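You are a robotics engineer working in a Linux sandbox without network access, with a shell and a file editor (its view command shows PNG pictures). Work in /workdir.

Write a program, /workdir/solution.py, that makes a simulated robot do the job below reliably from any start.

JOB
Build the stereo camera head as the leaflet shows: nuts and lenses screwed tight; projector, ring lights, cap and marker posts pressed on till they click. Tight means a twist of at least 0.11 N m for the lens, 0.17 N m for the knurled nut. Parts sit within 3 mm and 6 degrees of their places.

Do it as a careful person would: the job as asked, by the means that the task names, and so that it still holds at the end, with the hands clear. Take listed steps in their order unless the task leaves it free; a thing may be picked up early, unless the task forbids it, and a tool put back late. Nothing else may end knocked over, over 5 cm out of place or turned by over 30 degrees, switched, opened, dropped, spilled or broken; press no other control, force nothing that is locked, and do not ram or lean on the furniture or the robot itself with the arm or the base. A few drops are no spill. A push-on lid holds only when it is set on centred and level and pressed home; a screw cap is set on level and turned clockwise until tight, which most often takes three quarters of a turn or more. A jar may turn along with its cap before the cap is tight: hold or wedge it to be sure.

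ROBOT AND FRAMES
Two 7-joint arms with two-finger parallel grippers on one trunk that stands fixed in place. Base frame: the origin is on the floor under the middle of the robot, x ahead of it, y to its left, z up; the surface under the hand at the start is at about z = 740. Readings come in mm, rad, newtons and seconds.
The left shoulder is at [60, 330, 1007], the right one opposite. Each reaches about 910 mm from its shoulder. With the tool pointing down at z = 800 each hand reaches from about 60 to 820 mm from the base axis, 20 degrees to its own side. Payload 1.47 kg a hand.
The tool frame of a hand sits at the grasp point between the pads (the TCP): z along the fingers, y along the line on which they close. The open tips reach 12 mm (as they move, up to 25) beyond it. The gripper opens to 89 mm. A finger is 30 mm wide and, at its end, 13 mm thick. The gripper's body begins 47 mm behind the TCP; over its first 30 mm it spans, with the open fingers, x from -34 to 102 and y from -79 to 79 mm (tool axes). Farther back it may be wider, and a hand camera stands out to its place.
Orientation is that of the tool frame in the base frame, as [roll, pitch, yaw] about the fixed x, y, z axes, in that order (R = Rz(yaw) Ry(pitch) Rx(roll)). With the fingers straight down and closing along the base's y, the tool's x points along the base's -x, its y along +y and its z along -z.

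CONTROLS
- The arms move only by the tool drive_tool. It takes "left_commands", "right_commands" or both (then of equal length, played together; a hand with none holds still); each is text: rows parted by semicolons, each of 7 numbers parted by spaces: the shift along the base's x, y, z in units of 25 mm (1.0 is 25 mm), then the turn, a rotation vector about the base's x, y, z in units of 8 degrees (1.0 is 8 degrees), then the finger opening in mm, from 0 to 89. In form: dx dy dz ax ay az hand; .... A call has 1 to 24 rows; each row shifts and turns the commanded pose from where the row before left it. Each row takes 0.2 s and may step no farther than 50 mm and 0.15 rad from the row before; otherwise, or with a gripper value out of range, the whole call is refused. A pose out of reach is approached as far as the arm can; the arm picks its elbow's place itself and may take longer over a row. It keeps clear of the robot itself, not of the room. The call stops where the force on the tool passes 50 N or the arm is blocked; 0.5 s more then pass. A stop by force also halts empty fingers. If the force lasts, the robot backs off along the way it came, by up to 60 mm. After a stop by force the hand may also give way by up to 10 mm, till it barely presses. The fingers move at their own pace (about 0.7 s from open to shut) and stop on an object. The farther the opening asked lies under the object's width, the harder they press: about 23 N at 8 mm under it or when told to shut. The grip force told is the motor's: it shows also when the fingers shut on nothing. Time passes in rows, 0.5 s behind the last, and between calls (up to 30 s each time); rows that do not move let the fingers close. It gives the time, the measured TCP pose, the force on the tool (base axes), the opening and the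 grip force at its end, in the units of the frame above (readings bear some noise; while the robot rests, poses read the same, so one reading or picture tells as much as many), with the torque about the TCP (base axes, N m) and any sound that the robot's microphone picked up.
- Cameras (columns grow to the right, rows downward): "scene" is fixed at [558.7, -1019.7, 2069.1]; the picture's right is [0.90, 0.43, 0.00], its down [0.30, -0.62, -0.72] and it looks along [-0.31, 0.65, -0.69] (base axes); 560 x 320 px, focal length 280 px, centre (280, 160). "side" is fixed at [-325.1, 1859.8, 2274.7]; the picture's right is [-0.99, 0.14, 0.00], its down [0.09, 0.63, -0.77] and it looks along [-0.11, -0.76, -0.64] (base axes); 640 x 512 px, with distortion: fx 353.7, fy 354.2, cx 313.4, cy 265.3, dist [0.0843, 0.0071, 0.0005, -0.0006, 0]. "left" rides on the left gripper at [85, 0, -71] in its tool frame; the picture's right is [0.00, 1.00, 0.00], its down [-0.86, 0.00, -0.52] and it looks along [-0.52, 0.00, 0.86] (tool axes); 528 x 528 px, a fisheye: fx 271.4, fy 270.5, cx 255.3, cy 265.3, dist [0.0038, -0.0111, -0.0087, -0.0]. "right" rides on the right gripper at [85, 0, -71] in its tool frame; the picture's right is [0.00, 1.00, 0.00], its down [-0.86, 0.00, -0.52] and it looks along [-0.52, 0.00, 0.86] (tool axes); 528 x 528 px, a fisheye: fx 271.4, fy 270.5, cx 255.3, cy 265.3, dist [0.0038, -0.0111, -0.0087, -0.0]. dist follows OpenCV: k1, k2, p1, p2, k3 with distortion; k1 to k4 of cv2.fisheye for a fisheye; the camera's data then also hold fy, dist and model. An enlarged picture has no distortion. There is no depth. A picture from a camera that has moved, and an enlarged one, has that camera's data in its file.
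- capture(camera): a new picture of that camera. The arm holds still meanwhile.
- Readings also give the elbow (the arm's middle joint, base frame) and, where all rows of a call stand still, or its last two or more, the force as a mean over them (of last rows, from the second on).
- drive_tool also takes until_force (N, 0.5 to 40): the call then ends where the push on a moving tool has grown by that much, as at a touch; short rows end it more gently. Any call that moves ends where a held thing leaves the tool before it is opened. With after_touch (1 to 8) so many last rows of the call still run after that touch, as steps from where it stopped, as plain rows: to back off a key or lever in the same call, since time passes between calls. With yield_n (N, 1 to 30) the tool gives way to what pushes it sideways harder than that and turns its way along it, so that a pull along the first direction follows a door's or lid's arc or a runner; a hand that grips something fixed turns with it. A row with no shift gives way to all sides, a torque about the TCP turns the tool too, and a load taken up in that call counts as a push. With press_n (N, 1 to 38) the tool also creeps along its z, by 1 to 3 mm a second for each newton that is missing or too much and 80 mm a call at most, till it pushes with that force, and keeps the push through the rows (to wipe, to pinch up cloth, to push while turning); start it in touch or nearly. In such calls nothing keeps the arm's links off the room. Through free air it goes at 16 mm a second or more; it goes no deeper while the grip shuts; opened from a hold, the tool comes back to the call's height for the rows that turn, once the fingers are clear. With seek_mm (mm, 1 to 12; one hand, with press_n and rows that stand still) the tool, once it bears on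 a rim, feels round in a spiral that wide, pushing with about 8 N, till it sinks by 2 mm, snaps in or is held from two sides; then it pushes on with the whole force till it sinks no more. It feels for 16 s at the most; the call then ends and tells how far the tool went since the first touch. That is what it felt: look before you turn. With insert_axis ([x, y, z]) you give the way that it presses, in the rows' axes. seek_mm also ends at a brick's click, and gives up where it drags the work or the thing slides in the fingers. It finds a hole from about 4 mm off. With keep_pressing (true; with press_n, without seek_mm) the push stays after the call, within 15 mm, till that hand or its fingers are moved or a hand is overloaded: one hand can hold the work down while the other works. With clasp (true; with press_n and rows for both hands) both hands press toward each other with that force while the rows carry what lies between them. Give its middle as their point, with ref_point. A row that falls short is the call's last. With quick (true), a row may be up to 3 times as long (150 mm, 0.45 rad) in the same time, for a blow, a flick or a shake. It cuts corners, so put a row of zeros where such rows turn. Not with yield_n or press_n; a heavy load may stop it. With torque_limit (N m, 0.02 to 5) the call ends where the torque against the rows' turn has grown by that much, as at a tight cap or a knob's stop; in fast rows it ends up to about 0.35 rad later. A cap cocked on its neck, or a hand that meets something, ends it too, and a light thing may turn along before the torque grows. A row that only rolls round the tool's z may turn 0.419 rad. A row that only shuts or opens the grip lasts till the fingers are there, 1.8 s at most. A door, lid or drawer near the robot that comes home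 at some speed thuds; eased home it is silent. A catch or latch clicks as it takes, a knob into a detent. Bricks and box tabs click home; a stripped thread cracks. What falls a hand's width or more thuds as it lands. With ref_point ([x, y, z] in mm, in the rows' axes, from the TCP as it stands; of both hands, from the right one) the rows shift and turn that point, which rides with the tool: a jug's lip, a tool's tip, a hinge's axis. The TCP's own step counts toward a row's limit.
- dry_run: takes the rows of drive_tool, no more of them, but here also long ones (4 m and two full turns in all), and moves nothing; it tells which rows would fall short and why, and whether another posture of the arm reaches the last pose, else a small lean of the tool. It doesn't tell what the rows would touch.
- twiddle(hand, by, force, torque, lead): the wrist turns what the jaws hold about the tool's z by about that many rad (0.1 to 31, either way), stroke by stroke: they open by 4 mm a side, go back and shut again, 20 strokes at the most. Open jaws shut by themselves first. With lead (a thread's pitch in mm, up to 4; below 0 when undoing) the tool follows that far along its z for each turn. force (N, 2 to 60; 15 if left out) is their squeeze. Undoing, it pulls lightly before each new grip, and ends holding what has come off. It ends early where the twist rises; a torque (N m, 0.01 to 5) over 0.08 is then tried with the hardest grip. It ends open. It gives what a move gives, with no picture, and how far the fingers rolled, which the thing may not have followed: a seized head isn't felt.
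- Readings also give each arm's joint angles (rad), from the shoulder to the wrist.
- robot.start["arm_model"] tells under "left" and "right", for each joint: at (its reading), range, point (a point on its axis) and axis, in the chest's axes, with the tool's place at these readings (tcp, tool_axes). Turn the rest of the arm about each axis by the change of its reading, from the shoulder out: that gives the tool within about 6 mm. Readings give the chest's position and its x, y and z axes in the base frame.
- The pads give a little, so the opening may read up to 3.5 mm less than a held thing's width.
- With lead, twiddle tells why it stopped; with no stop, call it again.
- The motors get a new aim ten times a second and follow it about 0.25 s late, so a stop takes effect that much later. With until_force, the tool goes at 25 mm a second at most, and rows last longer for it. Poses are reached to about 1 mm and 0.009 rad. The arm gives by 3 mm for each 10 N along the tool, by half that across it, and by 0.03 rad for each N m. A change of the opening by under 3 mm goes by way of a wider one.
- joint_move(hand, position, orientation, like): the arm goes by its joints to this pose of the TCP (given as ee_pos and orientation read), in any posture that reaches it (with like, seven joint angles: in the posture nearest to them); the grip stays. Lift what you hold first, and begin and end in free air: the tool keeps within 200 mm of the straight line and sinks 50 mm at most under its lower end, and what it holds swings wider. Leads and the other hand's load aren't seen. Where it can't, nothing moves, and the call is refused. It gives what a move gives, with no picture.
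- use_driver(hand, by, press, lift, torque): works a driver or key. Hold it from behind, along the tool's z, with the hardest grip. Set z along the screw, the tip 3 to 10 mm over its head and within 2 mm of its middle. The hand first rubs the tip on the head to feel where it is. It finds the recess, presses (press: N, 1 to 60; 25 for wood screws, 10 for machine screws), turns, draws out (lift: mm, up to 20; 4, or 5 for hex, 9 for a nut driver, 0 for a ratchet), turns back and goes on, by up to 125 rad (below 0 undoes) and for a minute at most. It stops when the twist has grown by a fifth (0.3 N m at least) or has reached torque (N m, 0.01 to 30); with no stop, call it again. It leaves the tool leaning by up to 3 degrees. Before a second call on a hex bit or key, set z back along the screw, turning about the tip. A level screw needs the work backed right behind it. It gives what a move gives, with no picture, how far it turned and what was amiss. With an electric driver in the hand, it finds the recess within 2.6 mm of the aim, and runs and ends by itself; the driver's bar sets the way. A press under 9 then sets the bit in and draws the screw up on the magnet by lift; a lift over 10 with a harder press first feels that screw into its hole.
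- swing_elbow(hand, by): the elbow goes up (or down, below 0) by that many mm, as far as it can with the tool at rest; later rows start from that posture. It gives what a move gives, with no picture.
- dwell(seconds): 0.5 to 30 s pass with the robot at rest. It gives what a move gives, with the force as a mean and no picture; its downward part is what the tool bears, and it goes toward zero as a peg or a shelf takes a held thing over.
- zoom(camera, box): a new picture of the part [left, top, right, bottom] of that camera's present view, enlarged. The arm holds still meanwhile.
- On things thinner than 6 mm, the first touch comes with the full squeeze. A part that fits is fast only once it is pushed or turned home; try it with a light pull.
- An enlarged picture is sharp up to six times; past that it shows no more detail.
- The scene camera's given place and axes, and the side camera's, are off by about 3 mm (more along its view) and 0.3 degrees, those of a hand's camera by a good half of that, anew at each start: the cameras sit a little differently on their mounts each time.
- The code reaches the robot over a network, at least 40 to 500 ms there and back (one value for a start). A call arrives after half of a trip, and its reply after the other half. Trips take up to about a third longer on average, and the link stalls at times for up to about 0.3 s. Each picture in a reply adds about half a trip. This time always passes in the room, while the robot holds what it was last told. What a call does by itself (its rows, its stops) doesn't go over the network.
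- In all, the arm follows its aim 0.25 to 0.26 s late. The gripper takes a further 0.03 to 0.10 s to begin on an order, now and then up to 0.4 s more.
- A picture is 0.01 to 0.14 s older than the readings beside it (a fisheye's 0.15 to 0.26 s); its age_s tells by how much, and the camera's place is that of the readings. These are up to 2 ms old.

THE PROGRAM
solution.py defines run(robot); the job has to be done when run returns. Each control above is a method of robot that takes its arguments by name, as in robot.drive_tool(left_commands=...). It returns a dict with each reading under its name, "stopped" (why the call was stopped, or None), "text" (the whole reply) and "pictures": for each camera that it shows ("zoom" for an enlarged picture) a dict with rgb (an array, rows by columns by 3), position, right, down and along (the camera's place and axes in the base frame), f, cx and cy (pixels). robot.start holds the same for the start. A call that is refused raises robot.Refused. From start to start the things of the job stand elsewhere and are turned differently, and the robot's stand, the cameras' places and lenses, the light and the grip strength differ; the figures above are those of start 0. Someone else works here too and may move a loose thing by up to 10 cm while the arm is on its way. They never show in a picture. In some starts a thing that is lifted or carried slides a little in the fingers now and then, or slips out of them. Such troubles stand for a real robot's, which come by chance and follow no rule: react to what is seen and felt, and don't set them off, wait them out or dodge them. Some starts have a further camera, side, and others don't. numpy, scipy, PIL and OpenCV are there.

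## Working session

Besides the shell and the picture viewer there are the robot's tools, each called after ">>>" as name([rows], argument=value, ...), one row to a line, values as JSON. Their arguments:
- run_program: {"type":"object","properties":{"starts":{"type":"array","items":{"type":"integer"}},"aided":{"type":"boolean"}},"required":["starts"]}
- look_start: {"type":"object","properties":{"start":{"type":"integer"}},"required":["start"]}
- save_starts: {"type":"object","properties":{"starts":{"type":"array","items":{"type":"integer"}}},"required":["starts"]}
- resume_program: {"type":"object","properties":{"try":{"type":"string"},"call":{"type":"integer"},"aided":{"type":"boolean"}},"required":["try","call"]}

Start 0 reads:
clock: 0.0
left_ee_pos: [367.4, 135.3, 1082.3]
left_orientation: [3.141, 0.0, 3.141]
left_contact_force: [0.2, -0.7, 0.6]
left_torque: [-0.01, 0.02, -0.03]
left_finger_gap: 88.8
left_finger_force: 0.0
left_joint angles: [1.068, -0.426, -0.396, 2.089, -0.162, 1.452, -2.417]
left_elbow: [39.5, 405.0, 1296.1]
right_ee_pos: [427.3, -178.5, 1045.3]
right_orientation: [-3.142, 0.002, -3.142]
right_contact_force: [0.8, -1.2, 0.6]
right_torque: [0.0, -0.02, 0.03]
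right_finger_gap: 88.8
right_finger_force: 0.1
right_joint angles: [1.461, -0.478, -0.869, 2.087, -0.367, 1.389, -2.421]
right_elbow: [90.8, -440.6, 1283.7]
chest position: [0.1, -0.1, 1007.0]
chest axes: [[1.0, 0.0004, 0.0], [-0.0004, 1.0, 0.0], [0.0, 0.0, 1.0]]
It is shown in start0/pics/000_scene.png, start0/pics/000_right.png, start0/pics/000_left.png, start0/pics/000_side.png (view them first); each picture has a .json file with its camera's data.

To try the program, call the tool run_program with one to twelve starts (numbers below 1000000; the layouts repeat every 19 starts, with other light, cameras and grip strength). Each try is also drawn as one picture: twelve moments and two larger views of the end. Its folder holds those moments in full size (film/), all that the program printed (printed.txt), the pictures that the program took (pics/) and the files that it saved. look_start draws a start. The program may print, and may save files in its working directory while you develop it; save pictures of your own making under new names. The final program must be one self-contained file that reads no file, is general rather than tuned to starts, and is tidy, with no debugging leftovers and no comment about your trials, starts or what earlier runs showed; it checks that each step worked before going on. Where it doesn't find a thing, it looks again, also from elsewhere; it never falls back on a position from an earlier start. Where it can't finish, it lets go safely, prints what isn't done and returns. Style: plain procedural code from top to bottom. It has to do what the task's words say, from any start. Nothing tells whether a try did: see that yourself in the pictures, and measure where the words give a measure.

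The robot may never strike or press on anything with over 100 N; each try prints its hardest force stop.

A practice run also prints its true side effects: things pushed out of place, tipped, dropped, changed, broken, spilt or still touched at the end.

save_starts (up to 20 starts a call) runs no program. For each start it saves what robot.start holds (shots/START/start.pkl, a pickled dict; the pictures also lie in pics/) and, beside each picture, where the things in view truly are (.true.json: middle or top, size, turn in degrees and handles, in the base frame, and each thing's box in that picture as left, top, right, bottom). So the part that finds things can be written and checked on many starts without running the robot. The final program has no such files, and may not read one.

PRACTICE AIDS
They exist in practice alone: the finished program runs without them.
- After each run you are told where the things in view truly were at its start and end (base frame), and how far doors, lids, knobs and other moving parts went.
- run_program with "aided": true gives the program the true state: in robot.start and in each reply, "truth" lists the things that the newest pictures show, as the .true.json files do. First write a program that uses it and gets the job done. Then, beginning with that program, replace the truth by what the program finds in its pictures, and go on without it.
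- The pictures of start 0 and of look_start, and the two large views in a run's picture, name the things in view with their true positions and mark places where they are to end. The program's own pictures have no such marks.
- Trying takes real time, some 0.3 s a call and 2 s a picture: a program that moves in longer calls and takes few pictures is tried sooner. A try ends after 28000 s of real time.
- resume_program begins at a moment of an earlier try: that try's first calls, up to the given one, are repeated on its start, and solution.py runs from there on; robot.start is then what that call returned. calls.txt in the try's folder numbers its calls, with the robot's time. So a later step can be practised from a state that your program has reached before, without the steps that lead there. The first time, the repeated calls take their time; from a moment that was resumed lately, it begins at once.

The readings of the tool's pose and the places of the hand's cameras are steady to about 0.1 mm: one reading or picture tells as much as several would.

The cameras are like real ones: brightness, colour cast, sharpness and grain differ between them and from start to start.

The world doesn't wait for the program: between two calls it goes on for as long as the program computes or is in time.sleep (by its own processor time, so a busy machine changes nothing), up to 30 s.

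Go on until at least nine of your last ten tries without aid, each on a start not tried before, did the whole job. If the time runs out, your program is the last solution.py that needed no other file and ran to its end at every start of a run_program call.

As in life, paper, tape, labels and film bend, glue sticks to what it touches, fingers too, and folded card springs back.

```bash
cd /workdir; ls -laR . | head -50; for f in start0/pics/*.json; do echo $f; cat $f; echo; done; nproc; free -g; python3 -V
```

```text
.:
total 16
drwxr-xr-x  4 agent agent 4096 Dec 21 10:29 .
drwxr-xr-x 22 root  root  4096 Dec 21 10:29 ..
drwxr-xr-x  2 agent agent 4096 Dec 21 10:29 pics
drwxr-xr-x  3 agent agent 4096 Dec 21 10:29 start0

./pics:
total 8
drwxr-xr-x 2 agent agent 4096 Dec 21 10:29 .
drwxr-xr-x 4 agent agent 4096 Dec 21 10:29 ..

./start0:
total 12
drwxr-xr-x 3 agent agent 4096 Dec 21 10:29 .
drwxr-xr-x 4 agent agent 4096 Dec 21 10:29 ..
drwxr-xr-x 2 agent agent 4096 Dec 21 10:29 pics

./start0/pics:
total 1444
drwxr-xr-x 2 agent agent   4096 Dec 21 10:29 .
drwxr-xr-x 3 agent agent   4096 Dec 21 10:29 ..
-rw-r--r-- 1 agent agent    267 Jan  1  1970 000_left.json
-rw-r--r-- 1 agent agent 341217 Jan  1  1970 000_left.png
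-rw-r--r-- 1 agent agent    270 Jan  1  1970 000_right.json
-rw-r--r-- 1 agent agent 343920 Jan  1  1970 000_right.png
-rw-r--r-- 1 agent agent    197 Jan  1  1970 000_scene.json
-rw-r--r-- 1 agent agent 297393 Jan  1  1970 000_scene.png
-rw-r--r-- 1 agent agent    276 Jan  1  1970 000_side.json
-rw-r--r-- 1 agent agent 463641 Jan  1  1970 000_side.png
start0/pics/000_left.json
{"position": [282.6, 136.4, 1153.1], "right": [-0.0011, 1.0, 0.001], "down": [0.8563, 0.0004, 0.5165], "along": [0.5165, 0.0014, -0.8563], "f": 271.4, "cx": 255.3, "cy": 265.3, "fy": 270.5, "dist": [0.0038, -0.0111, -0.0087, -0.0], "model": "fisheye", "age_s": 0.225}
start0/pics/000_right.json
{"position": [342.3, -178.6, 1116.7], "right": [-0.0003, 1.0, 0.0005], "down": [0.8556, -0.0001, 0.5175], "along": [0.5175, 0.0006, -0.8556], "f": 271.4, "cx": 255.3, "cy": 265.3, "fy": 270.5, "dist": [0.0038, -0.0111, -0.0087, -0.0], "model": "fisheye", "age_s": 0.234}
start0/pics/000_scene.json
{"position": [558.7, -1019.7, 2069.1], "right": [0.9029, 0.4299, 0.0], "down": [0.2965, -0.6229, -0.7239], "along": [-0.3112, 0.6536, -0.6899], "f": 279.6, "cx": 280.0, "cy": 160.0, "age_s": 0.038}
start0/pics/000_side.json
{"position": [-325.1, 1859.8, 2274.7], "right": [-0.9906, 0.1364, 0.0], "down": [0.0869, 0.6312, -0.7707], "along": [-0.1052, -0.7635, -0.6372], "f": 353.7, "cx": 313.4, "cy": 265.3, "fy": 354.2, "dist": [0.0843, 0.0071, 0.0005, -0.0006, 0], "model": "radial", "age_s": 0.035}
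2
               total        used        free      shared  buff/cache   available
Mem:               3           0           3           0           0           3
Swap:              0           0           0
Python 3.13.15
```

View /workdir/start0/pics/000_scene.png

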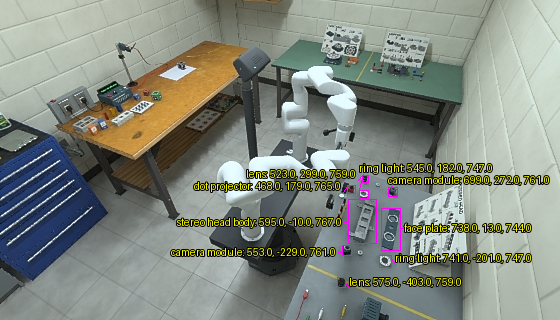

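View /workdir/start0/pics/000_right.png

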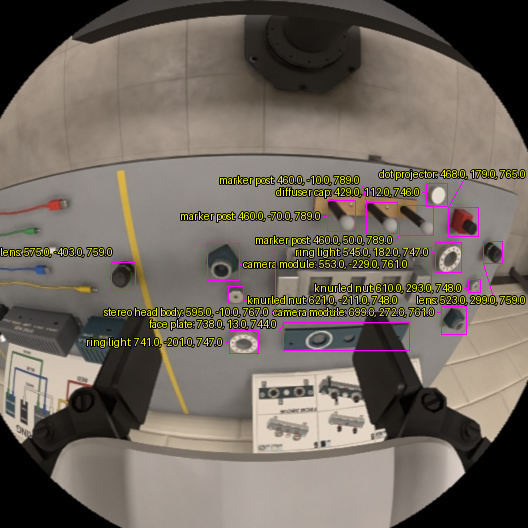

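View /workdir/start0/pics/000_left.png

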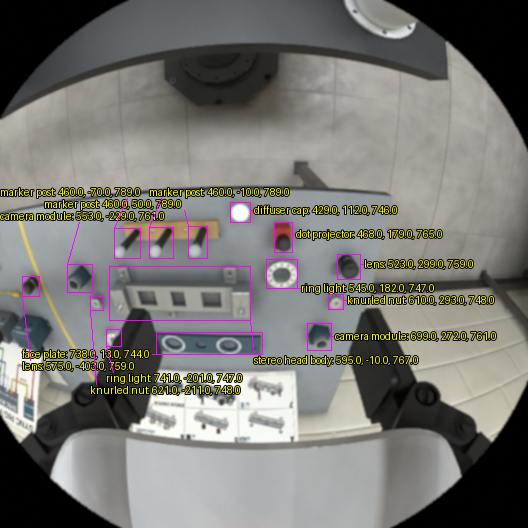

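View /workdir/start0/pics/000_side.png

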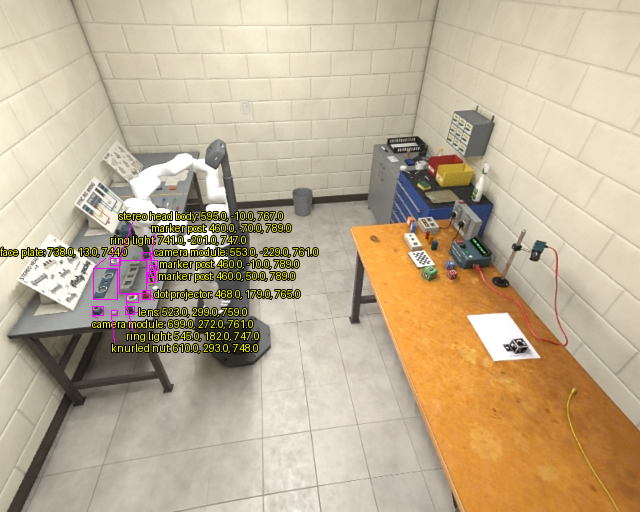

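>>> save_starts(starts=[0,1,2,3,4,5,6,7,8,9,10,11,12,13,14,15,16,17,18])

```text
shots/0: start.pkl, pics/000_scene.true.json, pics/000_right.true.json, pics/000_left.true.json, pics/000_side.true.json
shots/1: start.pkl, pics/000_scene.true.json, pics/000_right.true.json, pics/000_left.true.json, pics/000_side.true.json
shots/2: start.pkl, pics/000_scene.true.json, pics/000_right.true.json, pics/000_left.true.json, pics/000_side.true.json
shots/3: start.pkl, pics/000_scene.true.json, pics/000_right.true.json, pics/000_left.true.json, pics/000_side.true.json
shots/4: start.pkl, pics/000_scene.true.json, pics/000_right.true.json, pics/000_left.true.json, pics/000_side.true.json
shots/5: start.pkl, pics/000_scene.true.json, pics/000_right.true.json, pics/000_left.true.json, pics/000_side.true.json
shots/6: start.pkl, pics/000_scene.true.json, pics/000_right.true.json, pics/000_left.true.json, pics/000_side.true.json
shots/7: start.pkl, pics/000_scene.true.json, pics/000_right.true.json, pics/000_left.true.json, pics/000_side.true.json
shots/8: start.pkl, pics/000_scene.true.json, pics/000_right.true.json, pics/000_left.true.json, pics/000_side.true.json
shots/9: start.pkl, pics/000_scene.true.json, pics/000_right.true.json, pics/000_left.true.json, pics/000_side.true.json
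shots/10: start.pkl, pics/000_scene.true.json, pics/000_right.true.json, pics/000_left.true.json, pics/000_side.true.json
shots/11: start.pkl, pics/000_scene.true.json, pics/000_right.true.json, pics/000_left.true.json, pics/000_side.true.json
shots/12: start.pkl, pics/000_scene.true.json, pics/000_right.true.json, pics/000_left.true.json, pics/000_side.true.json
shots/13: start.pkl, pics/000_scene.true.json, pics/000_right.true.json, pics/000_left.true.json, pics/000_side.true.json
shots/14: start.pkl, pics/000_scene.true.json, pics/000_right.true.json, pics/000_left.true.json, pics/000_side.true.json
shots/15: start.pkl, pics/000_scene.true.json, pics/000_right.true.json, pics/000_left.true.json, pics/000_side.true.json
shots/16: start.pkl, pics/000_scene.true.json, pics/000_right.true.json, pics/000_left.true.json, pics/000_side.true.json
shots/17: start.pkl, pics/000_scene.true.json, pics/000_right.true.json, pics/000_left.true.json, pics/000_side.true.json
shots/18: start.pkl, pics/000_scene.true.json, pics/000_right.true.json, pics/000_left.true.json, pics/000_side.true.json
```

>>> look_start(start=1)

```text
clock: 0.0
left_ee_pos: [413.8, 207.0, 1093.2]
left_orientation: [-3.142, 0.0, 3.142]
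left_contact_force: [-0.5, 0.4, 0.1]
left_torque: [-0.01, -0.03, 0.0]
left_finger_gap: 88.8
left_finger_force: 0.1
left_joint angles: [0.937, -0.4, -0.476, 2.023, -0.18, 1.48, -2.632]
left_elbow: [37.8, 403.5, 1292.6]
right_ee_pos: [425.5, -182.4, 1073.4]
right_orientation: [-3.141, 0.002, -3.142]
right_contact_force: [0.0, 0.2, 0.1]
right_torque: [-0.03, 0.0, -0.02]
right_finger_gap: 88.7
right_finger_force: 0.0
right_joint angles: [1.445, -0.48, -0.834, 2.018, -0.351, 1.466, -2.433]
right_elbow: [84.7, -437.6, 1281.4]
chest position: [-0.1, -0.1, 1007.0]
chest axes: [[1.0, 0.0004, 0.0], [-0.0004, 1.0, 0.0], [0.0, 0.0, 1.0]]
pictures: runs/002_start1/pics/000_scene.png, runs/002_start1/pics/000_right.png, runs/002_start1/pics/000_left.png, runs/002_start1/pics/000_side.png
```

```bash
cd /workdir; ls shots/0 shots/0/pics; for f in shots/0/pics/*.true.json; do echo $f; cat $f; echo; done; python3 -c "
import pickle
d=pickle.load(open('shots/0/start.pkl','rb'))
for k,v in d.items():
    if k!='pictures': print(k,':',v)
    else:
        for c,p in v.items(): print(c,{a:(b if a!='rgb' else b.shape) for a,b in p.items()})
"; pip list 2>/dev/null
```

```text
shots/0:
pics
start.pkl

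shots/0/pics:
000_left.json
000_left.png
000_left.true.json
000_right.json
000_right.png
000_right.true.json
000_scene.json
000_scene.png
000_scene.true.json
000_side.json
000_side.png
000_side.true.json
shots/0/pics/000_left.true.json
{"time_s": 0.0, "things": [{"name": "face plate", "centre": [738.0, 13.0, 744.0], "size": [270.0, 58.0, 8.0], "yaw": -90.0, "tilt": 0, "foot_top_z": [740.0, 748.0], "box": [156, 332, 262, 354]}, {"name": "camera module", "centre": [699.0, 272.0, 761.0], "size": [36.0, 36.0, 42.0], "yaw": 164.0, "tilt": 0, "foot_top_z": [740.0, 782.0], "box": [307, 323, 331, 350]}, {"name": "camera module", "centre": [553.0, -229.0, 761.0], "size": [36.0, 36.0, 42.0], "yaw": 30.0, "tilt": 0, "foot_top_z": [740.0, 782.0], "box": [67, 264, 92, 292]}, {"name": "dot projector", "centre": [468.0, 179.0, 765.0], "size": [26.0, 36.0, 50.0], "yaw": 91.0, "tilt": 0, "foot_top_z": [740.0, 790.0], "box": [274, 222, 292, 252]}, {"name": "diffuser cap", "centre": [429.0, 112.0, 746.0], "size": [29.0, 29.0, 13.0], "yaw": 123.0, "tilt": 0, "foot_top_z": [740.0, 753.0], "box": [230, 202, 250, 222]}, {"name": "lens", "centre": [523.0, 299.0, 759.0], "size": [32.0, 32.0, 39.0], "yaw": -42.0, "tilt": 0, "foot_top_z": [740.0, 779.0], "box": [337, 254, 360, 279]}, {"name": "ring light", "centre": [545.0, 182.0, 747.0], "size": [54.0, 54.0, 14.0], "yaw": -178.0, "tilt": 0, "foot_top_z": [740.0, 754.0], "box": [266, 259, 297, 288]}, {"name": "knurled nut", "centre": [610.0, 293.0, 748.0], "size": [25.0, 24.0, 17.0], "yaw": -43.0, "tilt": 0, "foot_top_z": [740.0, 757.0], "box": [328, 294, 343, 309]}, {"name": "lens", "centre": [575.0, -403.0, 759.0], "size": [32.0, 32.0, 39.0], "yaw": 93.0, "tilt": 0, "foot_top_z": [740.0, 779.0], "box": [22, 276, 39, 296]}, {"name": "ring light",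 "centre": [741.0, -201.0, 747.0], "size": [54.0, 54.0, 14.0], "yaw": 48.0, "tilt": 0, "foot_top_z": [740.0, 754.0], "box": [106, 329, 121, 346]}, {"name": "knurled nut", "centre": [621.0, -211.0, 748.0], "size": [25.0, 24.0, 17.0], "yaw": 160.0, "tilt": 0, "foot_top_z": [740.0, 757.0], "box": [90, 296, 103, 310]}, {"name": "marker post", "centre": [460.0, 50.0, 789.0], "size": [19.0, 19.0, 81.0], "yaw": 90.0, "tilt": 0, "foot_top_z": [748.0, 829.0], "box": [188, 226, 207, 258]}, {"name": "marker post", "centre": [460.0, -10.0, 789.0], "size": [19.0, 19.0, 81.0], "yaw": 90.0, "tilt": 0, "foot_top_z": [748.0, 829.0], "box": [149, 227, 173, 258]}, {"name": "marker post", "centre": [460.0, -70.0, 789.0], "size": [19.0, 19.0, 81.0], "yaw": 90.0, "tilt": 0, "foot_top_z": [748.0, 829.0], "box": [114, 228, 140, 258]}, {"name": "stereo head body", "centre": [595.0, -10.0, 767.0], "size": [270.0, 122.0, 54.0], "yaw": -90.0, "tilt": 0, "foot_top_z": [740.0, 793.0], "box": [109, 266, 250, 320]}]}
shots/0/pics/000_right.true.json
{"time_s": 0.0, "things": [{"name": "face plate", "centre": [738.0, 13.0, 744.0], "size": [270.0, 58.0, 8.0], "yaw": -90.0, "tilt": 0, "foot_top_z": [740.0, 748.0], "box": [283, 322, 409, 350]}, {"name": "camera module", "centre": [699.0, 272.0, 761.0], "size": [36.0, 36.0, 42.0], "yaw": 164.0, "tilt": 0, "foot_top_z": [740.0, 782.0], "box": [441, 306, 466, 334]}, {"name": "camera module", "centre": [553.0, -229.0, 761.0], "size": [36.0, 36.0, 42.0], "yaw": 30.0, "tilt": 0, "foot_top_z": [740.0, 782.0], "box": [207, 243, 239, 280]}, {"name": "dot projector", "centre": [468.0, 179.0, 765.0], "size": [26.0, 36.0, 50.0], "yaw": 91.0, "tilt": 0, "foot_top_z": [740.0, 790.0], "box": [448, 207, 478, 236]}, {"name": "diffuser cap", "centre": [429.0, 112.0, 746.0],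 "size": [29.0, 29.0, 13.0], "yaw": 123.0, "tilt": 0, "foot_top_z": [740.0, 753.0], "box": [426, 183, 447, 206]}, {"name": "lens", "centre": [523.0, 299.0, 759.0], "size": [32.0, 32.0, 39.0], "yaw": -42.0, "tilt": 0, "foot_top_z": [740.0, 779.0], "box": [483, 241, 502, 263]}, {"name": "ring light", "centre": [545.0, 182.0, 747.0], "size": [54.0, 54.0, 14.0], "yaw": -178.0, "tilt": 0, "foot_top_z": [740.0, 754.0], "box": [435, 242, 461, 272]}, {"name": "knurled nut", "centre": [610.0, 293.0, 748.0], "size": [25.0, 24.0, 17.0], "yaw": -43.0, "tilt": 0, "foot_top_z": [740.0, 757.0], "box": [468, 279, 480, 292]}, {"name": "lens", "centre": [575.0, -403.0, 759.0], "size": [32.0, 32.0, 39.0], "yaw": 93.0, "tilt": 0, "foot_top_z": [740.0, 779.0], "box": [111, 262, 135, 289]}, {"name": "ring light", "centre": [741.0, -201.0, 747.0], "size": [54.0, 54.0, 14.0], "yaw": 48.0, "tilt": 0, "foot_top_z": [740.0, 754.0], "box": [229, 330, 258, 353]}, {"name": "knurled nut", "centre": [621.0, -211.0, 748.0], "size": [25.0, 24.0, 17.0], "yaw": 160.0, "tilt": 0, "foot_top_z": [740.0, 757.0], "box": [228, 286, 243, 303]}, {"name": "marker post", "centre": [460.0, 50.0, 789.0], "size": [19.0, 19.0, 81.0], "yaw": 90.0, "tilt": 0, "foot_top_z": [748.0, 829.0], "box": [399, 205, 433, 235]}, {"name": "marker post", "centre": [460.0, -10.0, 789.0], "size": [19.0, 19.0, 81.0], "yaw": 90.0, "tilt": 0, "foot_top_z": [748.0, 829.0], "box": [366, 202, 397, 233]}, {"name": "marker post", "centre": [460.0, -70.0, 789.0], "size": [19.0, 19.0, 81.0], "yaw": 90.0, "tilt": 0, "foot_top_z": [748.0, 829.0], "box": [327, 200, 355, 231]}, {"name": "stereo head body", "centre": [595.0, -10.0, 767.0], "size": [270.0, 122.0, 54.0], "yaw": -90.0, "tilt": 0, "foot_top_z": [740.0, 793.0], "box": [275, 247, 431, 311]}]}
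shots/0/pics/000_scene.true.json
{"time_s": 0.0, "things": [{"name": "face plate", "centre": [738.0, 13.0, 744.0], "size": [270.0, 58.0, 8.0], "yaw": -90.0, "tilt": 0, "foot_top_z": [740.0, 748.0], "box": [381, 208, 400, 250]}, {"name": "camera module", "centre": [699.0, 272.0, 761.0], "size": [36.0, 36.0, 42.0], "yaw": 164.0, "tilt": 0, "foot_top_z": [740.0, 782.0], "box": [388, 187, 397, 196]}, {"name": "camera module", "centre": [553.0, -229.0, 761.0], "size": [36.0, 36.0, 42.0], "yaw": 30.0, "tilt": 0, "foot_top_z": [740.0, 782.0], "box": [342, 245, 351, 255]}, {"name": "dot projector", "centre": [468.0, 179.0, 765.0], "size": [26.0, 36.0, 50.0], "yaw": 91.0, "tilt": 0, "foot_top_z": [740.0, 790.0], "box": [347, 185, 355, 193]}, {"name": "diffuser cap", "centre": [429.0, 112.0, 746.0], "size": [29.0, 29.0, 13.0], "yaw": 123.0, "tilt": 0, "foot_top_z": [740.0, 753.0]}, {"name": "lens", "centre": [523.0, 299.0, 759.0], "size": [32.0, 32.0, 39.0], "yaw": -42.0, "tilt": 0, "foot_top_z": [740.0, 779.0], "box": [362, 175, 368, 182]}, {"name": "ring light", "centre": [545.0, 182.0, 747.0], "size": [54.0, 54.0, 14.0], "yaw": -178.0, "tilt": 0, "foot_top_z": [740.0, 754.0], "box": [359, 190, 368, 198]}, {"name": "knurled nut", "centre": [610.0, 293.0, 748.0], "size": [25.0, 24.0, 17.0], "yaw": -43.0, "tilt": 0, "foot_top_z": [740.0, 757.0]}, {"name": "lens", "centre": [575.0, -403.0, 759.0], "size": [32.0, 32.0, 39.0], "yaw": 93.0, "tilt": 0, "foot_top_z": [740.0, 779.0], "box": [337, 277, 345, 287]}, {"name": "ring light", "centre": [741.0, -201.0, 747.0], "size": [54.0, 54.0, 14.0], "yaw": 48.0, "tilt": 0, "foot_top_z": [740.0, 754.0], "box": [379, 255, 391, 267]}, {"name": "knurled nut", "centre": [621.0, -211.0, 748.0], "size": [25.0, 24.0, 17.0], "yaw": 160.0, "tilt": 0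, "foot_top_z": [740.0, 757.0]}, {"name": "marker post", "centre": [460.0, 50.0, 789.0], "size": [19.0, 19.0, 81.0], "yaw": 90.0, "tilt": 0, "foot_top_z": [748.0, 829.0]}, {"name": "marker post", "centre": [460.0, -10.0, 789.0], "size": [19.0, 19.0, 81.0], "yaw": 90.0, "tilt": 0, "foot_top_z": [748.0, 829.0]}, {"name": "marker post", "centre": [460.0, -70.0, 789.0], "size": [19.0, 19.0, 81.0], "yaw": 90.0, "tilt": 0, "foot_top_z": [748.0, 829.0]}, {"name": "stereo head body", "centre": [595.0, -10.0, 767.0], "size": [270.0, 122.0, 54.0], "yaw": -90.0, "tilt": 0, "foot_top_z": [740.0, 793.0], "box": [348, 199, 376, 243]}]}
shots/0/pics/000_side.true.json
{"time_s": 0.0, "things": [{"name": "face plate", "centre": [738.0, 13.0, 744.0], "size": [270.0, 58.0, 8.0], "yaw": -90.0, "tilt": 0, "foot_top_z": [740.0, 748.0], "box": [93, 268, 117, 299]}, {"name": "camera module", "centre": [699.0, 272.0, 761.0], "size": [36.0, 36.0, 42.0], "yaw": 164.0, "tilt": 0, "foot_top_z": [740.0, 782.0], "box": [92, 306, 103, 315]}, {"name": "camera module", "centre": [553.0, -229.0, 761.0], "size": [36.0, 36.0, 42.0], "yaw": 30.0, "tilt": 0, "foot_top_z": [740.0, 782.0], "box": [142, 252, 150, 259]}, {"name": "dot projector", "centre": [468.0, 179.0, 765.0], "size": [26.0, 36.0, 50.0], "yaw": 91.0, "tilt": 0, "foot_top_z": [740.0, 790.0], "box": [142, 290, 150, 299]}, {"name": "diffuser cap", "centre": [429.0, 112.0, 746.0], "size": [29.0, 29.0, 13.0], "yaw": 123.0, "tilt": 0, "foot_top_z": [740.0, 753.0]}, {"name": "lens", "centre": [523.0, 299.0, 759.0], "size": [32.0, 32.0, 39.0], "yaw": -42.0, "tilt": 0, "foot_top_z": [740.0, 779.0], "box": [125, 306, 134, 314]}, {"name": "ring light", "centre": [545.0, 182.0, 747.0], "size": [54.0, 54.0, 14.0], "yaw": -178.0, "tilt": 0, "foot_top_z": [740.0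, 754.0], "box": [126, 294, 138, 302]}, {"name": "knurled nut", "centre": [610.0, 293.0, 748.0], "size": [25.0, 24.0, 17.0], "yaw": -43.0, "tilt": 0, "foot_top_z": [740.0, 757.0], "box": [111, 310, 117, 315]}, {"name": "lens", "centre": [575.0, -403.0, 759.0], "size": [32.0, 32.0, 39.0], "yaw": 93.0, "tilt": 0, "foot_top_z": [740.0, 779.0]}, {"name": "ring light", "centre": [741.0, -201.0, 747.0], "size": [54.0, 54.0, 14.0], "yaw": 48.0, "tilt": 0, "foot_top_z": [740.0, 754.0], "box": [110, 258, 120, 265]}, {"name": "knurled nut", "centre": [621.0, -211.0, 748.0], "size": [25.0, 24.0, 17.0], "yaw": 160.0, "tilt": 0, "foot_top_z": [740.0, 757.0]}, {"name": "marker post", "centre": [460.0, 50.0, 789.0], "size": [19.0, 19.0, 81.0], "yaw": 90.0, "tilt": 0, "foot_top_z": [748.0, 829.0], "box": [147, 272, 154, 282]}, {"name": "marker post", "centre": [460.0, -10.0, 789.0], "size": [19.0, 19.0, 81.0], "yaw": 90.0, "tilt": 0, "foot_top_z": [748.0, 829.0], "box": [149, 265, 155, 277]}, {"name": "marker post", "centre": [460.0, -70.0, 789.0], "size": [19.0, 19.0, 81.0], "yaw": 90.0, "tilt": 0, "foot_top_z": [748.0, 829.0], "box": [151, 260, 157, 270]}, {"name": "stereo head body", "centre": [595.0, -10.0, 767.0], "size": [270.0, 122.0, 54.0], "yaw": -90.0, "tilt": 0, "foot_top_z": [740.0, 793.0], "box": [119, 260, 146, 293]}]}
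stopped : None
text : clock: 0.0
left_ee_pos: [367.4, 135.3, 1082.3]
left_orientation: [3.141, 0.0, 3.141]
left_contact_force: [0.2, -0.7, 0.6]
left_torque: [-0.01, 0.02, -0.03]
left_finger_gap: 88.8
left_finger_force: 0.0
left_joint angles: [1.068, -0.426, -0.396, 2.089, -0.162, 1.452, -2.417]
left_elbow: [39.5, 405.0, 1296.1]
right_ee_pos: [427.3, -178.5, 1045.3]
right_orientation: [-3.142, 0.002, -3.142]
right_contact_force: [0.8, -1.2, 0.6]
right_torque: [0.0, -0.02, 0.03]
right_finger_gap: 88.8
right_finger_force: 0.1
right_joint angles: [1.461, -0.478, -0.869, 2.087, -0.367, 1.389, -2.421]
right_elbow: [90.8, -440.6, 1283.7]
chest position: [0.1, -0.1, 1007.0]
chest axes: [[1.0, 0.0004, 0.0], [-0.0004, 1.0, 0.0], [0.0, 0.0, 1.0]]
clock : 0.0
left_ee_pos : [367.4, 135.3, 1082.3]
left_orientation : [3.141, 0.0, 3.141]
left_contact_force : [0.2, -0.7, 0.6]
left_torque : [-0.01, 0.02, -0.03]
left_finger_gap : 88.8
left_finger_force : 0.0
left_joint angles : [1.068, -0.426, -0.396, 2.089, -0.162, 1.452, -2.417]
left_elbow : [39.5, 405.0, 1296.1]
right_ee_pos : [427.3, -178.5, 1045.3]
right_orientation : [-3.142, 0.002, -3.142]
right_contact_force : [0.8, -1.2, 0.6]
right_torque : [0.0, -0.02, 0.03]
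right_finger_gap : 88.8
right_finger_force : 0.1
right_joint angles : [1.461, -0.478, -0.869, 2.087, -0.367, 1.389, -2.421]
right_elbow : [90.8, -440.6, 1283.7]
chest position : [0.1, -0.1, 1007.0]
chest axes : [[1.0, 0.0004, 0.0], [-0.0004, 1.0, 0.0], [0.0, 0.0, 1.0]]
scene {'position': array([  558.7, -1019.7,  2069.1]), 'right': array([0.9029, 0.4299, 0.    ]), 'down': array([ 0.2965, -0.6229, -0.7239]), 'along': array([-0.3112,  0.6536, -0.6899]), 'f': 279.6, 'cx': 280.0, 'cy': 160.0, 'age_s': 0.038, 'rgb': (320, 560, 3)}
right {'position': array([ 342.3, -178.6, 1116.7]), 'right': array([-3.e-04,  1.e+00,  5.e-04]), 'down': array([ 8.556e-01, -1.000e-04,  5.175e-01]), 'along': array([ 5.175e-01,  6.000e-04, -8.556e-01]), 'f': 271.4, 'cx': 255.3, 'cy': 265.3, 'fy': 270.5, 'dist': array([ 0.0038, -0.0111, -0.0087, -0.    ]), 'model': 'fisheye', 'age_s': 0.234, 'rgb': (528, 528, 3)}
left {'position': array([ 282.6,  136.4, 1153.1]), 'right': array([-0.0011,  1.    ,  0.001 ]), 'down': array([8.563e-01, 4.000e-04, 5.165e-01]), 'along': array([ 0.5165,  0.0014, -0.8563]), 'f': 271.4, 'cx': 255.3, 'cy': 265.3, 'fy': 270.5, 'dist': array([ 0.0038, -0.0111, -0.0087, -0.    ]), 'model': 'fisheye', 'age_s': 0.225, 'rgb': (528, 528, 3)}
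side {'position': array([-325.1, 1859.8, 2274.7]), 'right': array([-0.9906,  0.1364,  0.    ]), 'down': array([ 0.0869,  0.6312, -0.7707]), 'along': array([-0.1052, -0.7635, -0.6372]), 'f': 353.7, 'cx': 313.4, 'cy': 265.3, 'fy': 354.2, 'dist': array([ 0.0843,  0.0071,  0.0005, -0.0006,  0.    ]), 'model': 'radial', 'age_s': 0.035, 'rgb': (512, 640, 3)}
arm_model : {'left': {'at': [1.06814, -0.42673, -0.39636, 2.08829, -0.16162, 1.45194, -2.41763], 'range': [[-3.05433, 3.05433], [-2.02458, 2.05949], [-3.05433, 3.05433], [-0.05236, 3.15905], [-3.05433, 3.05433], [-1.65806, 3.10669], [-3.05433, 3.05433]], 'point': [[60.0, 330.0, 0.0], [60.0, 330.0, 0.0], [1.6, 436.3, 266.7], [40.6, 407.4, 286.8], [310.5, 185.6, 322.1], [310.5, 185.6, 322.1], [367.5, 135.3, 225.1]], 'axis': [[0.0, 0.0, -1.0], [0.8763, 0.4817, 0.0], [0.1994, -0.3627, -0.9104], [0.6391, 0.7524, -0.1598], [-0.7442, 0.6573, 0.1186], [0.662, 0.7495, 0.0], [0.0, 0.0, 1.0]], 'slides': [False, False, False, False, False, False, False], 'tcp': [367.5, 135.3, 75.3], 'tool_axes': [[-1.0, -0.0004, 0.0], [-0.0004, 1.0, 0.0], [0.0, 0.0, -1.0]]}, 'right': {'at': [1.46049, -0.47857, -0.86865, 2.08829, -0.36669, 1.38841, -2.42095], 'range': [[-3.05433, 3.05433], [-2.02458, 2.05949], [-3.05433, 3.05433], [-0.05236, 3.15905], [-3.05433, 3.05433], [-1.65806, 3.10669], [-3.05433, 3.05433]], 'point': [[60.0, -330.0, 0.0], [60.0, -330.0, 0.0], [45.1, -464.1, 260.1], [88.3, -438.6, 275.7], [369.6, -228.7, 285.0], [369.6, -228.7, 285.0], [426.9, -178.6, 188.1]], 'axis': [[0.0, 0.0, 1.0], [-0.9939, 0.1101, 0.0], [-0.0507, -0.4578, 0.8876], [-0.5673, 0.7446, 0.3516], [0.7394, 0.6486, -0.1806], [-0.6596, 0.7516, -0.0011], [0.0013, -0.0003, -1.0]], 'slides': [False, False, False, False, False, False, False], 'tcp': [427.1, -178.6, 38.3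], 'tool_axes': [[-1.0, 0.0004, -0.0013], [0.0004, 1.0, -0.0003], [0.0013, -0.0003, -1.0]]}}
```

```bash
cd /workdir; python3 -c "
import json,glob
for s in range(19):
    seen={}
    for f in sorted(glob.glob(f'shots/{s}/pics/*.true.json')):
        for t in json.load(open(f))['things']:
            seen[(t['name'],tuple(t['centre']))]=t
    print('START',s,len(seen))
    print('   '+'; '.join(f\"{k[0]} {[int(x) for x in k[1]]} y{int(t['yaw'])}\"+(f' T{t[\"tilt\"]}' if t['tilt'] else '') for k,t in sorted(seen.items())))
sizes=set()
for s in range(19):
    for f in sorted(glob.glob(f'shots/{s}/pics/*.true.json')):
        for t in json.load(open(f))['things']:
            sizes.add((t['name'],tuple(t['size']),t['foot_top_z'][1]-t['foot_top_z'][0]))
for x in sorted(sizes): print(x)
"; python3 -c "
import numpy, scipy, cv2, PIL; print(numpy.__version__, scipy.__version__, cv2.__version__, PIL.__version__)"; python3 -c "import matplotlib; print(matplotlib.__version__)"; python3 -c "import torch"; python3 -c "import sklearn"; python3 -c "import numba"; which gcc g++ cc
```

```text
START 0 15
   camera module [553, -229, 761] y30; camera module [699, 272, 761] y164; diffuser cap [429, 112, 746] y123; dot projector [468, 179, 765] y91; face plate [738, 13, 744] y-90; knurled nut [610, 293, 748] y-43; knurled nut [621, -211, 748] y160; lens [523, 299, 759] y-42; lens [575, -403, 759] y93; marker post [460, -70, 789] y90; marker post [460, -10, 789] y90; marker post [460, 50, 789] y90; ring light [545, 182, 747] y-178; ring light [741, -201, 747] y48; stereo head body [595, -10, 767] y-90
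START 1 15
   camera module [539, -236, 761] y-160; camera module [573, 181, 761] y-66; diffuser cap [450, -119, 746] y88; dot projector [388, 311, 765] y79; face plate [696, -49, 744] y-95; knurled nut [459, -218, 748] y133; knurled nut [763, 245, 748] y171; lens [569, -413, 759] y-94; lens [619, 255, 759] y-58; marker post [410, -70, 789] y90; marker post [410, -10, 789] y90; marker post [410, 50, 789] y90; ring light [465, 245, 747] y0; ring light [696, -261, 747] y68; stereo head body [545, -10, 767] y-90
START 2 15
   camera module [362, 140, 761] y-52; camera module [458, -305, 761] y78; diffuser cap [364, -420, 746] y129; dot projector [643, 110, 765] y36; face plate [617, -70, 744] y92; knurled nut [447, 118, 748] y156; knurled nut [656, -368, 748] y141; lens [439, 184, 759] y-12; lens [535, -321, 759] y-46; marker post [360, -170, 789] y90; marker post [360, -110, 789] y90; marker post [360, -50, 789] y90; ring light [657, -268, 747] y152; ring light [705, 193, 747] y-118; stereo head body [495, -110, 767] y-90
START 3 15
   camera module [476, 245, 761] y-76; camera module [494, -229, 761] y-55; diffuser cap [731, -155, 746] y158; dot projector [512, 363, 765] y-70; face plate [736, 71, 744] y-78; knurled nut [527, -139, 748] y-88; knurled nut [729, 264, 748] y-154; lens [550, 235, 759] y8; lens [765, -224, 759] y133; marker post [460, -20, 789] y90; marker post [460, 40, 789] y90; marker post [460, 100, 789] y90; ring light [536, -368, 747] y34; ring light [651, 305, 747] y72; stereo head body [595, 40, 767] y-90
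START 4 16
   camera module [304, -190, 761] y-18; camera module [553, 299, 761] y16; diffuser cap [590, -90, 746] y-110; dot projector [375, 370, 765] y148; face plate [561, 89, 744] y-89; knurled nut [407, -191, 748] y73; knurled nut [461, 262, 748] y-99; leaflet [827, 46, 873] y-90; lens [393, 265, 759] y172; lens [539, -249, 759] y-177; marker post [310, 30, 789] y90; marker post [310, 90, 789] y90; marker post [310, 150, 789] y90; ring light [382, -88, 747] y-90; ring light [673, 182, 747] y-96; stereo head body [445, 90, 767] y-90
START 5 15
   camera module [347, -288, 761] y155; camera module [700, 354, 761] y-113; diffuser cap [485, -110, 746] y131; dot projector [451, 379, 765] y-25; face plate [622, 176, 744] y-96; knurled nut [446, -201, 748] y-148; knurled nut [469, 302, 748] y180; lens [394, 215, 759] y-153; lens [409, -145, 759] y107; marker post [360, 30, 789] y90; marker post [360, 90, 789] y90; marker post [360, 150, 789] y90; ring light [403, 301, 747] y55; ring light [566, -110, 747] y-156; stereo head body [495, 90, 767] y-90
START 6 15
   camera module [461, 201, 761] y-96; camera module [602, -204, 761] y87; diffuser cap [592, 46, 746] y71; dot projector [611, 332, 765] y83; face plate [668, 57, 744] y-95; knurled nut [332, -388, 748] y-172; knurled nut [378, 189, 748] y-64; lens [541, 282, 759] y-58; lens [622, -272, 759] y-144; marker post [360, -70, 789] y90; marker post [360, -10, 789] y90; marker post [360, 50, 789] y90; ring light [493, -258, 747] y-69; ring light [627, 254, 747] y-135; stereo head body [495, -10, 767] y-90
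START 7 16
   camera module [383, -56, 761] y110; camera module [453, 308, 761] y152; diffuser cap [597, -195, 746] y148; dot projector [387, 261, 765] y-161; face plate [662, -9, 744] y69; knurled nut [401, 104, 748] y-63; knurled nut [526, 363, 748] y58; lens [372, 431, 759] y-176; lens [394, -251, 759] y-98; marker post [360, 30, 789] y90; marker post [360, 90, 789] y90; marker post [360, 150, 789] y90; ring light [392, -145, 747] y111; ring light [683, 261, 747] y116; stereo head body [495, 90, 767] y-90; yellow plug [522, -408, 746] y0 T90
START 8 16
   camera module [393, -228, 761] y-54; camera module [409, 231, 761] y85; diffuser cap [649, -7, 746] y154; dot projector [441, 312, 765] y-143; face plate [737, -101, 744] y-96; knurled nut [451, -163, 748] y88; knurled nut [526, 351, 748] y-87; lens [476, -345, 759] y-49; lens [503, 298, 759] y47; marker post [410, -20, 789] y90; marker post [410, 40, 789] y90; marker post [410, 100, 789] y90; red plug [395, -468, 747] y0 T90; ring light [424, -100, 747] y-8; ring light [696, 165, 747] y-83; stereo head body [545, 40, 767] y-90
START 9 16
   camera module [719, 297, 761] y-143; camera module [779, -238, 761] y85; diffuser cap [474, -215, 746] y-85; dot projector [409, 247, 765] y-8; face plate [706, 97, 744] y-115; knurled nut [418, -247, 748] y-163; knurled nut [631, 298, 748] y82; lens [513, -147, 759] y114; lens [544, 283, 759] y31; marker post [410, -20, 789] y90; marker post [410, 40, 789] y90; marker post [410, 100, 789] y90; ring light [380, 172, 747] y-173; ring light [462, -354, 747] y-97; stereo head body [545, 40, 767] y-90; yellow plug [572, -458, 746] y0 T90
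START 10 16
   camera module [329, 292, 761] y175; camera module [389, -203, 761] y130; diffuser cap [323, -200, 746] y175; dot projector [321, -138, 765] y93; face plate [558, 62, 744] y-89; knurled nut [272, 123, 748] y-128; knurled nut [392, -292, 748] y4; leaflet [802, -61, 873] y-96; lens [340, 178, 759] y140; lens [361, -415, 759] y174; marker post [310, -70, 789] y90; marker post [310, -10, 789] y90; marker post [310, 50, 789] y90; ring light [458, 264, 747] y-142; ring light [509, -218, 747] y10; stereo head body [445, -10, 767] y-90
START 11 16
   camera module [344, -295, 761] y-12; camera module [680, 367, 761] y46; diffuser cap [308, -130, 746] y-133; dot projector [378, 177, 765] y28; face plate [669, 28, 744] y-87; knurled nut [522, 322, 748] y25; knurled nut [585, -226, 748] y49; lens [484, 252, 759] y-85; lens [485, -212, 759] y-57; marker post [360, -20, 789] y90; marker post [360, 40, 789] y90; marker post [360, 100, 789] y90; ring light [403, -151, 747] y-90; ring light [624, 235, 747] y94; stereo head body [495, 40, 767] y-90; yellow plug [522, -458, 746] y0 T90
START 12 15
   camera module [428, -248, 761] y-87; camera module [592, 287, 761] y-49; diffuser cap [451, -150, 746] y-74; dot projector [407, 242, 765] y-41; face plate [735, -6, 744] y101; knurled nut [520, 214, 748] y-26; knurled nut [564, -291, 748] y17; lens [514, 322, 759] y-93; lens [592, -184, 759] y130; marker post [410, -20, 789] y90; marker post [410, 40, 789] y90; marker post [410, 100, 789] y90; ring light [673, 204, 747] y-166; ring light [690, -198, 747] y-130; stereo head body [545, 40, 767] y-90
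START 13 16
   camera module [416, 315, 761] y40; camera module [617, -334, 761] y173; diffuser cap [732, -146, 746] y67; dot projector [524, 234, 765] y95; face plate [679, 55, 744] y101; knurled nut [419, -190, 748] y-14; knurled nut [467, 256, 748] y133; lens [573, -204, 759] y136; lens [590, 250, 759] y82; marker post [410, -20, 789] y90; marker post [410, 40, 789] y90; marker post [410, 100, 789] y90; red plug [395, -468, 747] y0 T90; ring light [589, 322, 747] y-79; ring light [686, -222, 747] y-61; stereo head body [545, 40, 767] y-90
START 14 15
   camera module [453, -282, 761] y-118; camera module [486, 179, 761] y134; diffuser cap [387, -168, 746] y119; dot projector [412, 222, 765] y180; face plate [725, -26, 744] y-87; knurled nut [470, -222, 748] y-145; knurled nut [501, 342, 748] y11; lens [398, -362, 759] y82; lens [756, 195, 759] y3; marker post [410, -70, 789] y90; marker post [410, -10, 789] y90; marker post [410, 50, 789] y90; ring light [611, 202, 747] y-33; ring light [704, -257, 747] y109; stereo head body [545, -10, 767] y-90
START 15 16
   camera module [514, 275, 761] y-158; camera module [618, -326, 761] y49; diffuser cap [569, -219, 746] y-77; dot projector [437, -155, 765] y82; face plate [688, 76, 744] y-96; knurled nut [586, 291, 748] y168; knurled nut [621, -249, 748] y-95; lens [419, 244, 759] y-106; lens [740, -252, 759] y15; marker post [410, -20, 789] y90; marker post [410, 40, 789] y90; marker post [410, 100, 789] y90; red plug [395, -468, 747] y0 T90; ring light [432, 352, 747] y10; ring light [599, -150, 747] y70; stereo head body [545, 40, 767] y-90
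START 16 15
   camera module [471, 274, 761] y169; camera module [560, -204, 761] y131; diffuser cap [464, -336, 746] y104; dot projector [682, 327, 765] y172; face plate [729, -76, 744] y-91; knurled nut [565, -315, 748] y-2; knurled nut [619, 210, 748] y-152; lens [532, 207, 759] y-92; lens [654, -240, 759] y-121; marker post [460, -70, 789] y90; marker post [460, -10, 789] y90; marker post [460, 50, 789] y90; ring light [665, -345, 747] y110; ring light [718, 218, 747] y-12; stereo head body [595, -10, 767] y-90
START 17 15
   camera module [651, -259, 761] y-113; camera module [769, 211, 761] y7; diffuser cap [478, -226, 746] y59; dot projector [469, 303, 765] y-138; face plate [761, -13, 744] y89; knurled nut [495, -167, 748] y9; knurled nut [545, 379, 748] y-98; lens [661, 218, 759] y73; lens [670, -184, 759] y122; marker post [460, -20, 789] y90; marker post [460, 40, 789] y90; marker post [460, 100, 789] y90; ring light [456, -107, 747] y-84; ring light [670, 351, 747] y-48; stereo head body [595, 40, 767] y-90
START 18 15
   camera module [435, -287, 761] y105; camera module [651, 153, 761] y161; diffuser cap [661, -401, 746] y-69; dot projector [544, 74, 765] y-50; face plate [637, -107, 744] y-87; knurled nut [402, 148, 748] y109; knurled nut [404, -122, 748] y52; lens [486, 100, 759] y161; lens [526, -461, 759] y67; marker post [360, -170, 789] y90; marker post [360, -110, 789] y90; marker post [360, -50, 789] y90; ring light [489, 180, 747] y105; ring light [629, -300, 747] y93; stereo head body [495, -110, 767] y-90
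('camera module', (36.0, 36.0, 42.0), 42.0)
('diffuser cap', (29.0, 29.0, 13.0), 13.0)
('dot projector', (26.0, 36.0, 50.0), 50.0)
('face plate', (270.0, 58.0, 8.0), 8.0)
('knurled nut', (25.0, 24.0, 17.0), 17.0)
('leaflet', (420.0, 193.0, 265.0), 265.0)
('lens', (32.0, 32.0, 39.0), 39.0)
('marker post', (19.0, 19.0, 81.0), 81.0)
('red plug', (16.0, 14.0, 51.0), 14.0)
('ring light', (54.0, 54.0, 14.0), 14.0)
('stereo head body', (270.0, 122.0, 54.0), 53.0)
('yellow plug', (12.0, 12.0, 52.0), 14.0)
2.3.5 1.16.1 4.12.0 12.3.0Traceback (most recent call last):
  File "<string>", line 1, in <module>
    import matplotlib; print(matplotlib.__version__)
    ^^^^^^^^^^^^^^^^^
ModuleNotFoundError: No module named 'matplotlib'
Traceback (most recent call last):
  File "<string>", line 1, in <module>
    import torch
ModuleNotFoundError: No module named 'torch'
Traceback (most recent call last):
  File "<string>", line 1, in <module>
    import sklearn
ModuleNotFoundError: No module named 'sklearn'
Traceback (most recent call last):
  File "<string>", line 1, in <module>
    import numba
ModuleNotFoundError: No module named 'numba'
which: no gcc in (/usr/local/sbin:/usr/local/bin:/usr/sbin:/usr/bin:/sbin:/bin)
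which: no g++ in (/usr/local/sbin:/usr/local/bin:/usr/sbin:/usr/bin:/sbin:/bin)
which: no cc in (/usr/local/sbin:/usr/local/bin:/usr/sbin:/usr/bin:/sbin:/bin)
```

```bash
cd /workdir; cat > solution.py <<'EOF'
import numpy as np
from PIL import Image
def run(robot):
    s = robot.start
    r = robot.zoom(camera="right", box=[245, 365, 395, 455])
    print(r["text"]); print({k:v for k,v in r["pictures"]["zoom"].items() if k!='rgb'}, r["pictures"]["zoom"]["rgb"].shape)
    r = robot.zoom(camera="scene", box=[400, 185, 480, 285])
    print(r["text"]); print({k:v for k,v in r["pictures"]["zoom"].items() if k!='rgb'}, r["pictures"]["zoom"]["rgb"].shape)
    r = robot.zoom(camera="left", box=[100, 200, 260, 360])
    print(r["text"]); print({k:v for k,v in r["pictures"]["zoom"].items() if k!='rgb'}, r["pictures"]["zoom"]["rgb"].shape)
    r = robot.zoom(camera="left", box=[220, 195, 380, 355])
    print(r["text"]); print({k:v for k,v in r["pictures"]["zoom"].items() if k!='rgb'}, r["pictures"]["zoom"]["rgb"].shape)
    r = robot.zoom(camera="side", box=[10, 220, 110, 320])
    r = robot.drive_tool(right_commands="1 1 0 0 0 0 89; 1 1 0 0 0 0 89; 1 1 0 0 0 0 89")
    print(r.keys()); print(r["text"]); print(r["pictures"].keys())
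    print([a for a in dir(robot) if not a.startswith('_')])
EOF
```

```text
(no output)
```

>>> run_program(starts=[0])

```text
start 0: the program ran to its end; ended at 5 s after 6 calls; force stops 0; side effects: none; picture: runs/003_start0/film.png
truly, at the start (base frame, mm): face plate middle [738.0, 13.0, 744.0], turned -90.0 degrees; camera module middle [699.0, 272.0, 761.0], turned 164.0 degrees; camera module middle [553.0, -229.0, 761.0], turned 30.0 degrees; dot projector middle [468.0, 179.0, 765.0], turned 91.0 degrees; diffuser cap middle [429.0, 112.0, 746.0], turned 123.0 degrees; lens middle [523.0, 299.0, 759.0], turned -42.0 degrees; ring light middle [545.0, 182.0, 747.0], turned -178.0 degrees; knurled nut middle [610.0, 293.0, 748.0], turned -43.0 degrees; lens middle [575.0, -403.0, 759.0], turned 93.0 degrees; ring light middle [741.0, -201.0, 747.0], turned 48.0 degrees; knurled nut middle [621.0, -211.0, 748.0], turned 160.0 degrees; marker post middle [460.0, 50.0, 789.0], turned 90.0 degrees; marker post middle [460.0, -10.0, 789.0], turned 90.0 degrees; marker post middle [460.0, -70.0, 789.0], turned 90.0 degrees; stereo head body middle [595.0, -10.0, 767.0], turned -90.0 degrees
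truly, at the end (base frame, mm): face plate middle [738.0, 13.0, 744.0], turned -90.0 degrees; camera module middle [699.0, 272.0, 761.0], turned 164.0 degrees; camera module middle [553.0, -229.0, 761.0], turned 30.0 degrees; dot projector middle [468.0, 179.0, 765.0], turned 91.0 degrees; diffuser cap middle [429.0, 112.0, 746.0], turned 123.0 degrees; lens middle [523.0, 299.0, 759.0], turned -42.0 degrees; ring light middle [545.0, 182.0, 747.0], turned -178.0 degrees; knurled nut middle [610.0, 293.0, 748.0], turned -43.0 degrees; lens middle [575.0, -403.0, 759.0], turned 93.0 degrees; ring light middle [741.0, -201.0, 747.0], turned 48.0 degrees; knurled nut middle [621.0, -211.0, 748.0], turned 160.0 degrees; marker post middle [460.0, 50.0, 789.0], turned 90.0 degrees; marker post middle [460.0, -10.0, 789.0], turned 90.0 degrees; marker post middle [460.0, -70.0, 789.0], turned 90.0 degrees; stereo head body middle [595.0, -10.0, 767.0], turned -90.0 degrees
2.57 times; it has an f, cx and cy of its own
{'position': array([ 342.2, -178.9, 1116.7]), 'right': array([5.e-04, 1.e+00, 4.e-04]), 'down': array([ 8.558e-01, -7.000e-04,  5.172e-01]), 'along': array([ 5.172e-01,  1.000e-04, -8.558e-01]), 'f': 697.6, 'cx': 31.8, 'cy': -208.8, 'age_s': 0.241} (528, 528, 3)
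3.20 times; it has an f, cx and cy of its own
{'position': array([  558.7, -1019.7,  2069.1]), 'right': array([0.9029, 0.4299, 0.    ]), 'down': array([ 0.2965, -0.6229, -0.7239]), 'along': array([-0.3112,  0.6536, -0.6899]), 'f': 894.7, 'cx': -232.0, 'cy': -80.0, 'age_s': 0.031} (320, 560, 3)
2.79 times; it has an f, cx and cy of its own
{'position': array([ 282.6,  136.2, 1153.1]), 'right': array([-7.e-04,  1.e+00,  1.e-03]), 'down': array([8.563e-01, 1.000e-04, 5.165e-01]), 'along': array([ 0.5165,  0.0012, -0.8563]), 'f': 758.1, 'cx': 514.1, 'cy': 212.1, 'age_s': 0.226} (528, 528, 3)
2.95 times; it has an f, cx and cy of its own
{'position': array([ 282.6,  136.2, 1153.1]), 'right': array([-7.e-04,  1.e+00,  1.e-03]), 'down': array([8.563e-01, 1.000e-04, 5.165e-01]), 'along': array([ 0.5165,  0.0012, -0.8563]), 'f': 800.7, 'cx': 111.6, 'cy': 229.7, 'age_s': 0.242} (528, 528, 3)
dict_keys(['stopped', 'text', 'clock', 'left_ee_pos', 'left_orientation', 'left_contact_force', 'left_torque', 'left_finger_gap', 'left_finger_force', 'left_joint angles', 'left_elbow', 'right_ee_pos', 'right_orientation', 'right_contact_force', 'right_torque', 'right_finger_gap', 'right_finger_force', 'right_joint angles', 'right_elbow', "right joints allow a turn about the tool's z of", 'chest position', 'chest axes', 'pictures'])
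clock: 4.8
left_ee_pos: [367.5, 135.4, 1082.3]
left_orientation: [3.141, 0.0, 3.141]
left_contact_force: [-0.4, 0.0, 0.6]
left_torque: [-0.02, 0.03, -0.01]
left_finger_gap: 88.8
left_finger_force: 0.0
left_joint angles: [1.068, -0.428, -0.396, 2.089, -0.162, 1.452, -2.417]
left_elbow: [39.5, 405.0, 1296.1]
right_ee_pos: [505.0, -107.1, 1044.6]
right_orientation: [-3.142, 0.002, -3.142]
right_contact_force: [-0.3, 0.0, 0.7]
right_torque: [-0.02, 0.02, 0.01]
right_finger_gap: 88.8
right_finger_force: 0.0
right_joint angles: [1.583, 0.154, -1.199, 1.745, 0.145, 1.342, -2.787]
right_elbow: [109.3, -264.7, 1292.9]
right joints allow a turn about the tool's z of: [6.283, -0.175]
chest position: [0.1, -0.1, 1007.0]
chest axes: [[1.0, 0.0, 0.0], [0.0, 1.0, 0.0], [0.0, 0.0, 1.0]]
dict_keys([])
['Refused', 'start']
```

```bash
cd /workdir; ls -R runs/003_start0; cat runs/003_start0/calls.txt
```

```text
runs/003_start0:
calls.txt
film
film.png
pics
printed.txt
solution.py

runs/003_start0/film:
00_0s.png
01_0s.png
02_0s.png
03_0s.png
04_0s.png
05_0s.png
06_5s.png
07_5s.png
08_5s.png
09_5s.png
10_5s.png
11_5s.png

runs/003_start0/pics:
000_left.json
000_left.png
000_right.json
000_right.png
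000_scene.json
000_scene.png
000_side.json
000_side.png
001_zoom.json
001_zoom.png
002_zoom.json
002_zoom.png
003_zoom.json
003_zoom.png
004_zoom.json
004_zoom.png
005_zoom.json
005_zoom.png
1 0.2 s zoom
2 0.8 s zoom
3 1.3 s zoom
4 1.8 s zoom
5 2.4 s zoom
6 4.8 s drive_tool
```

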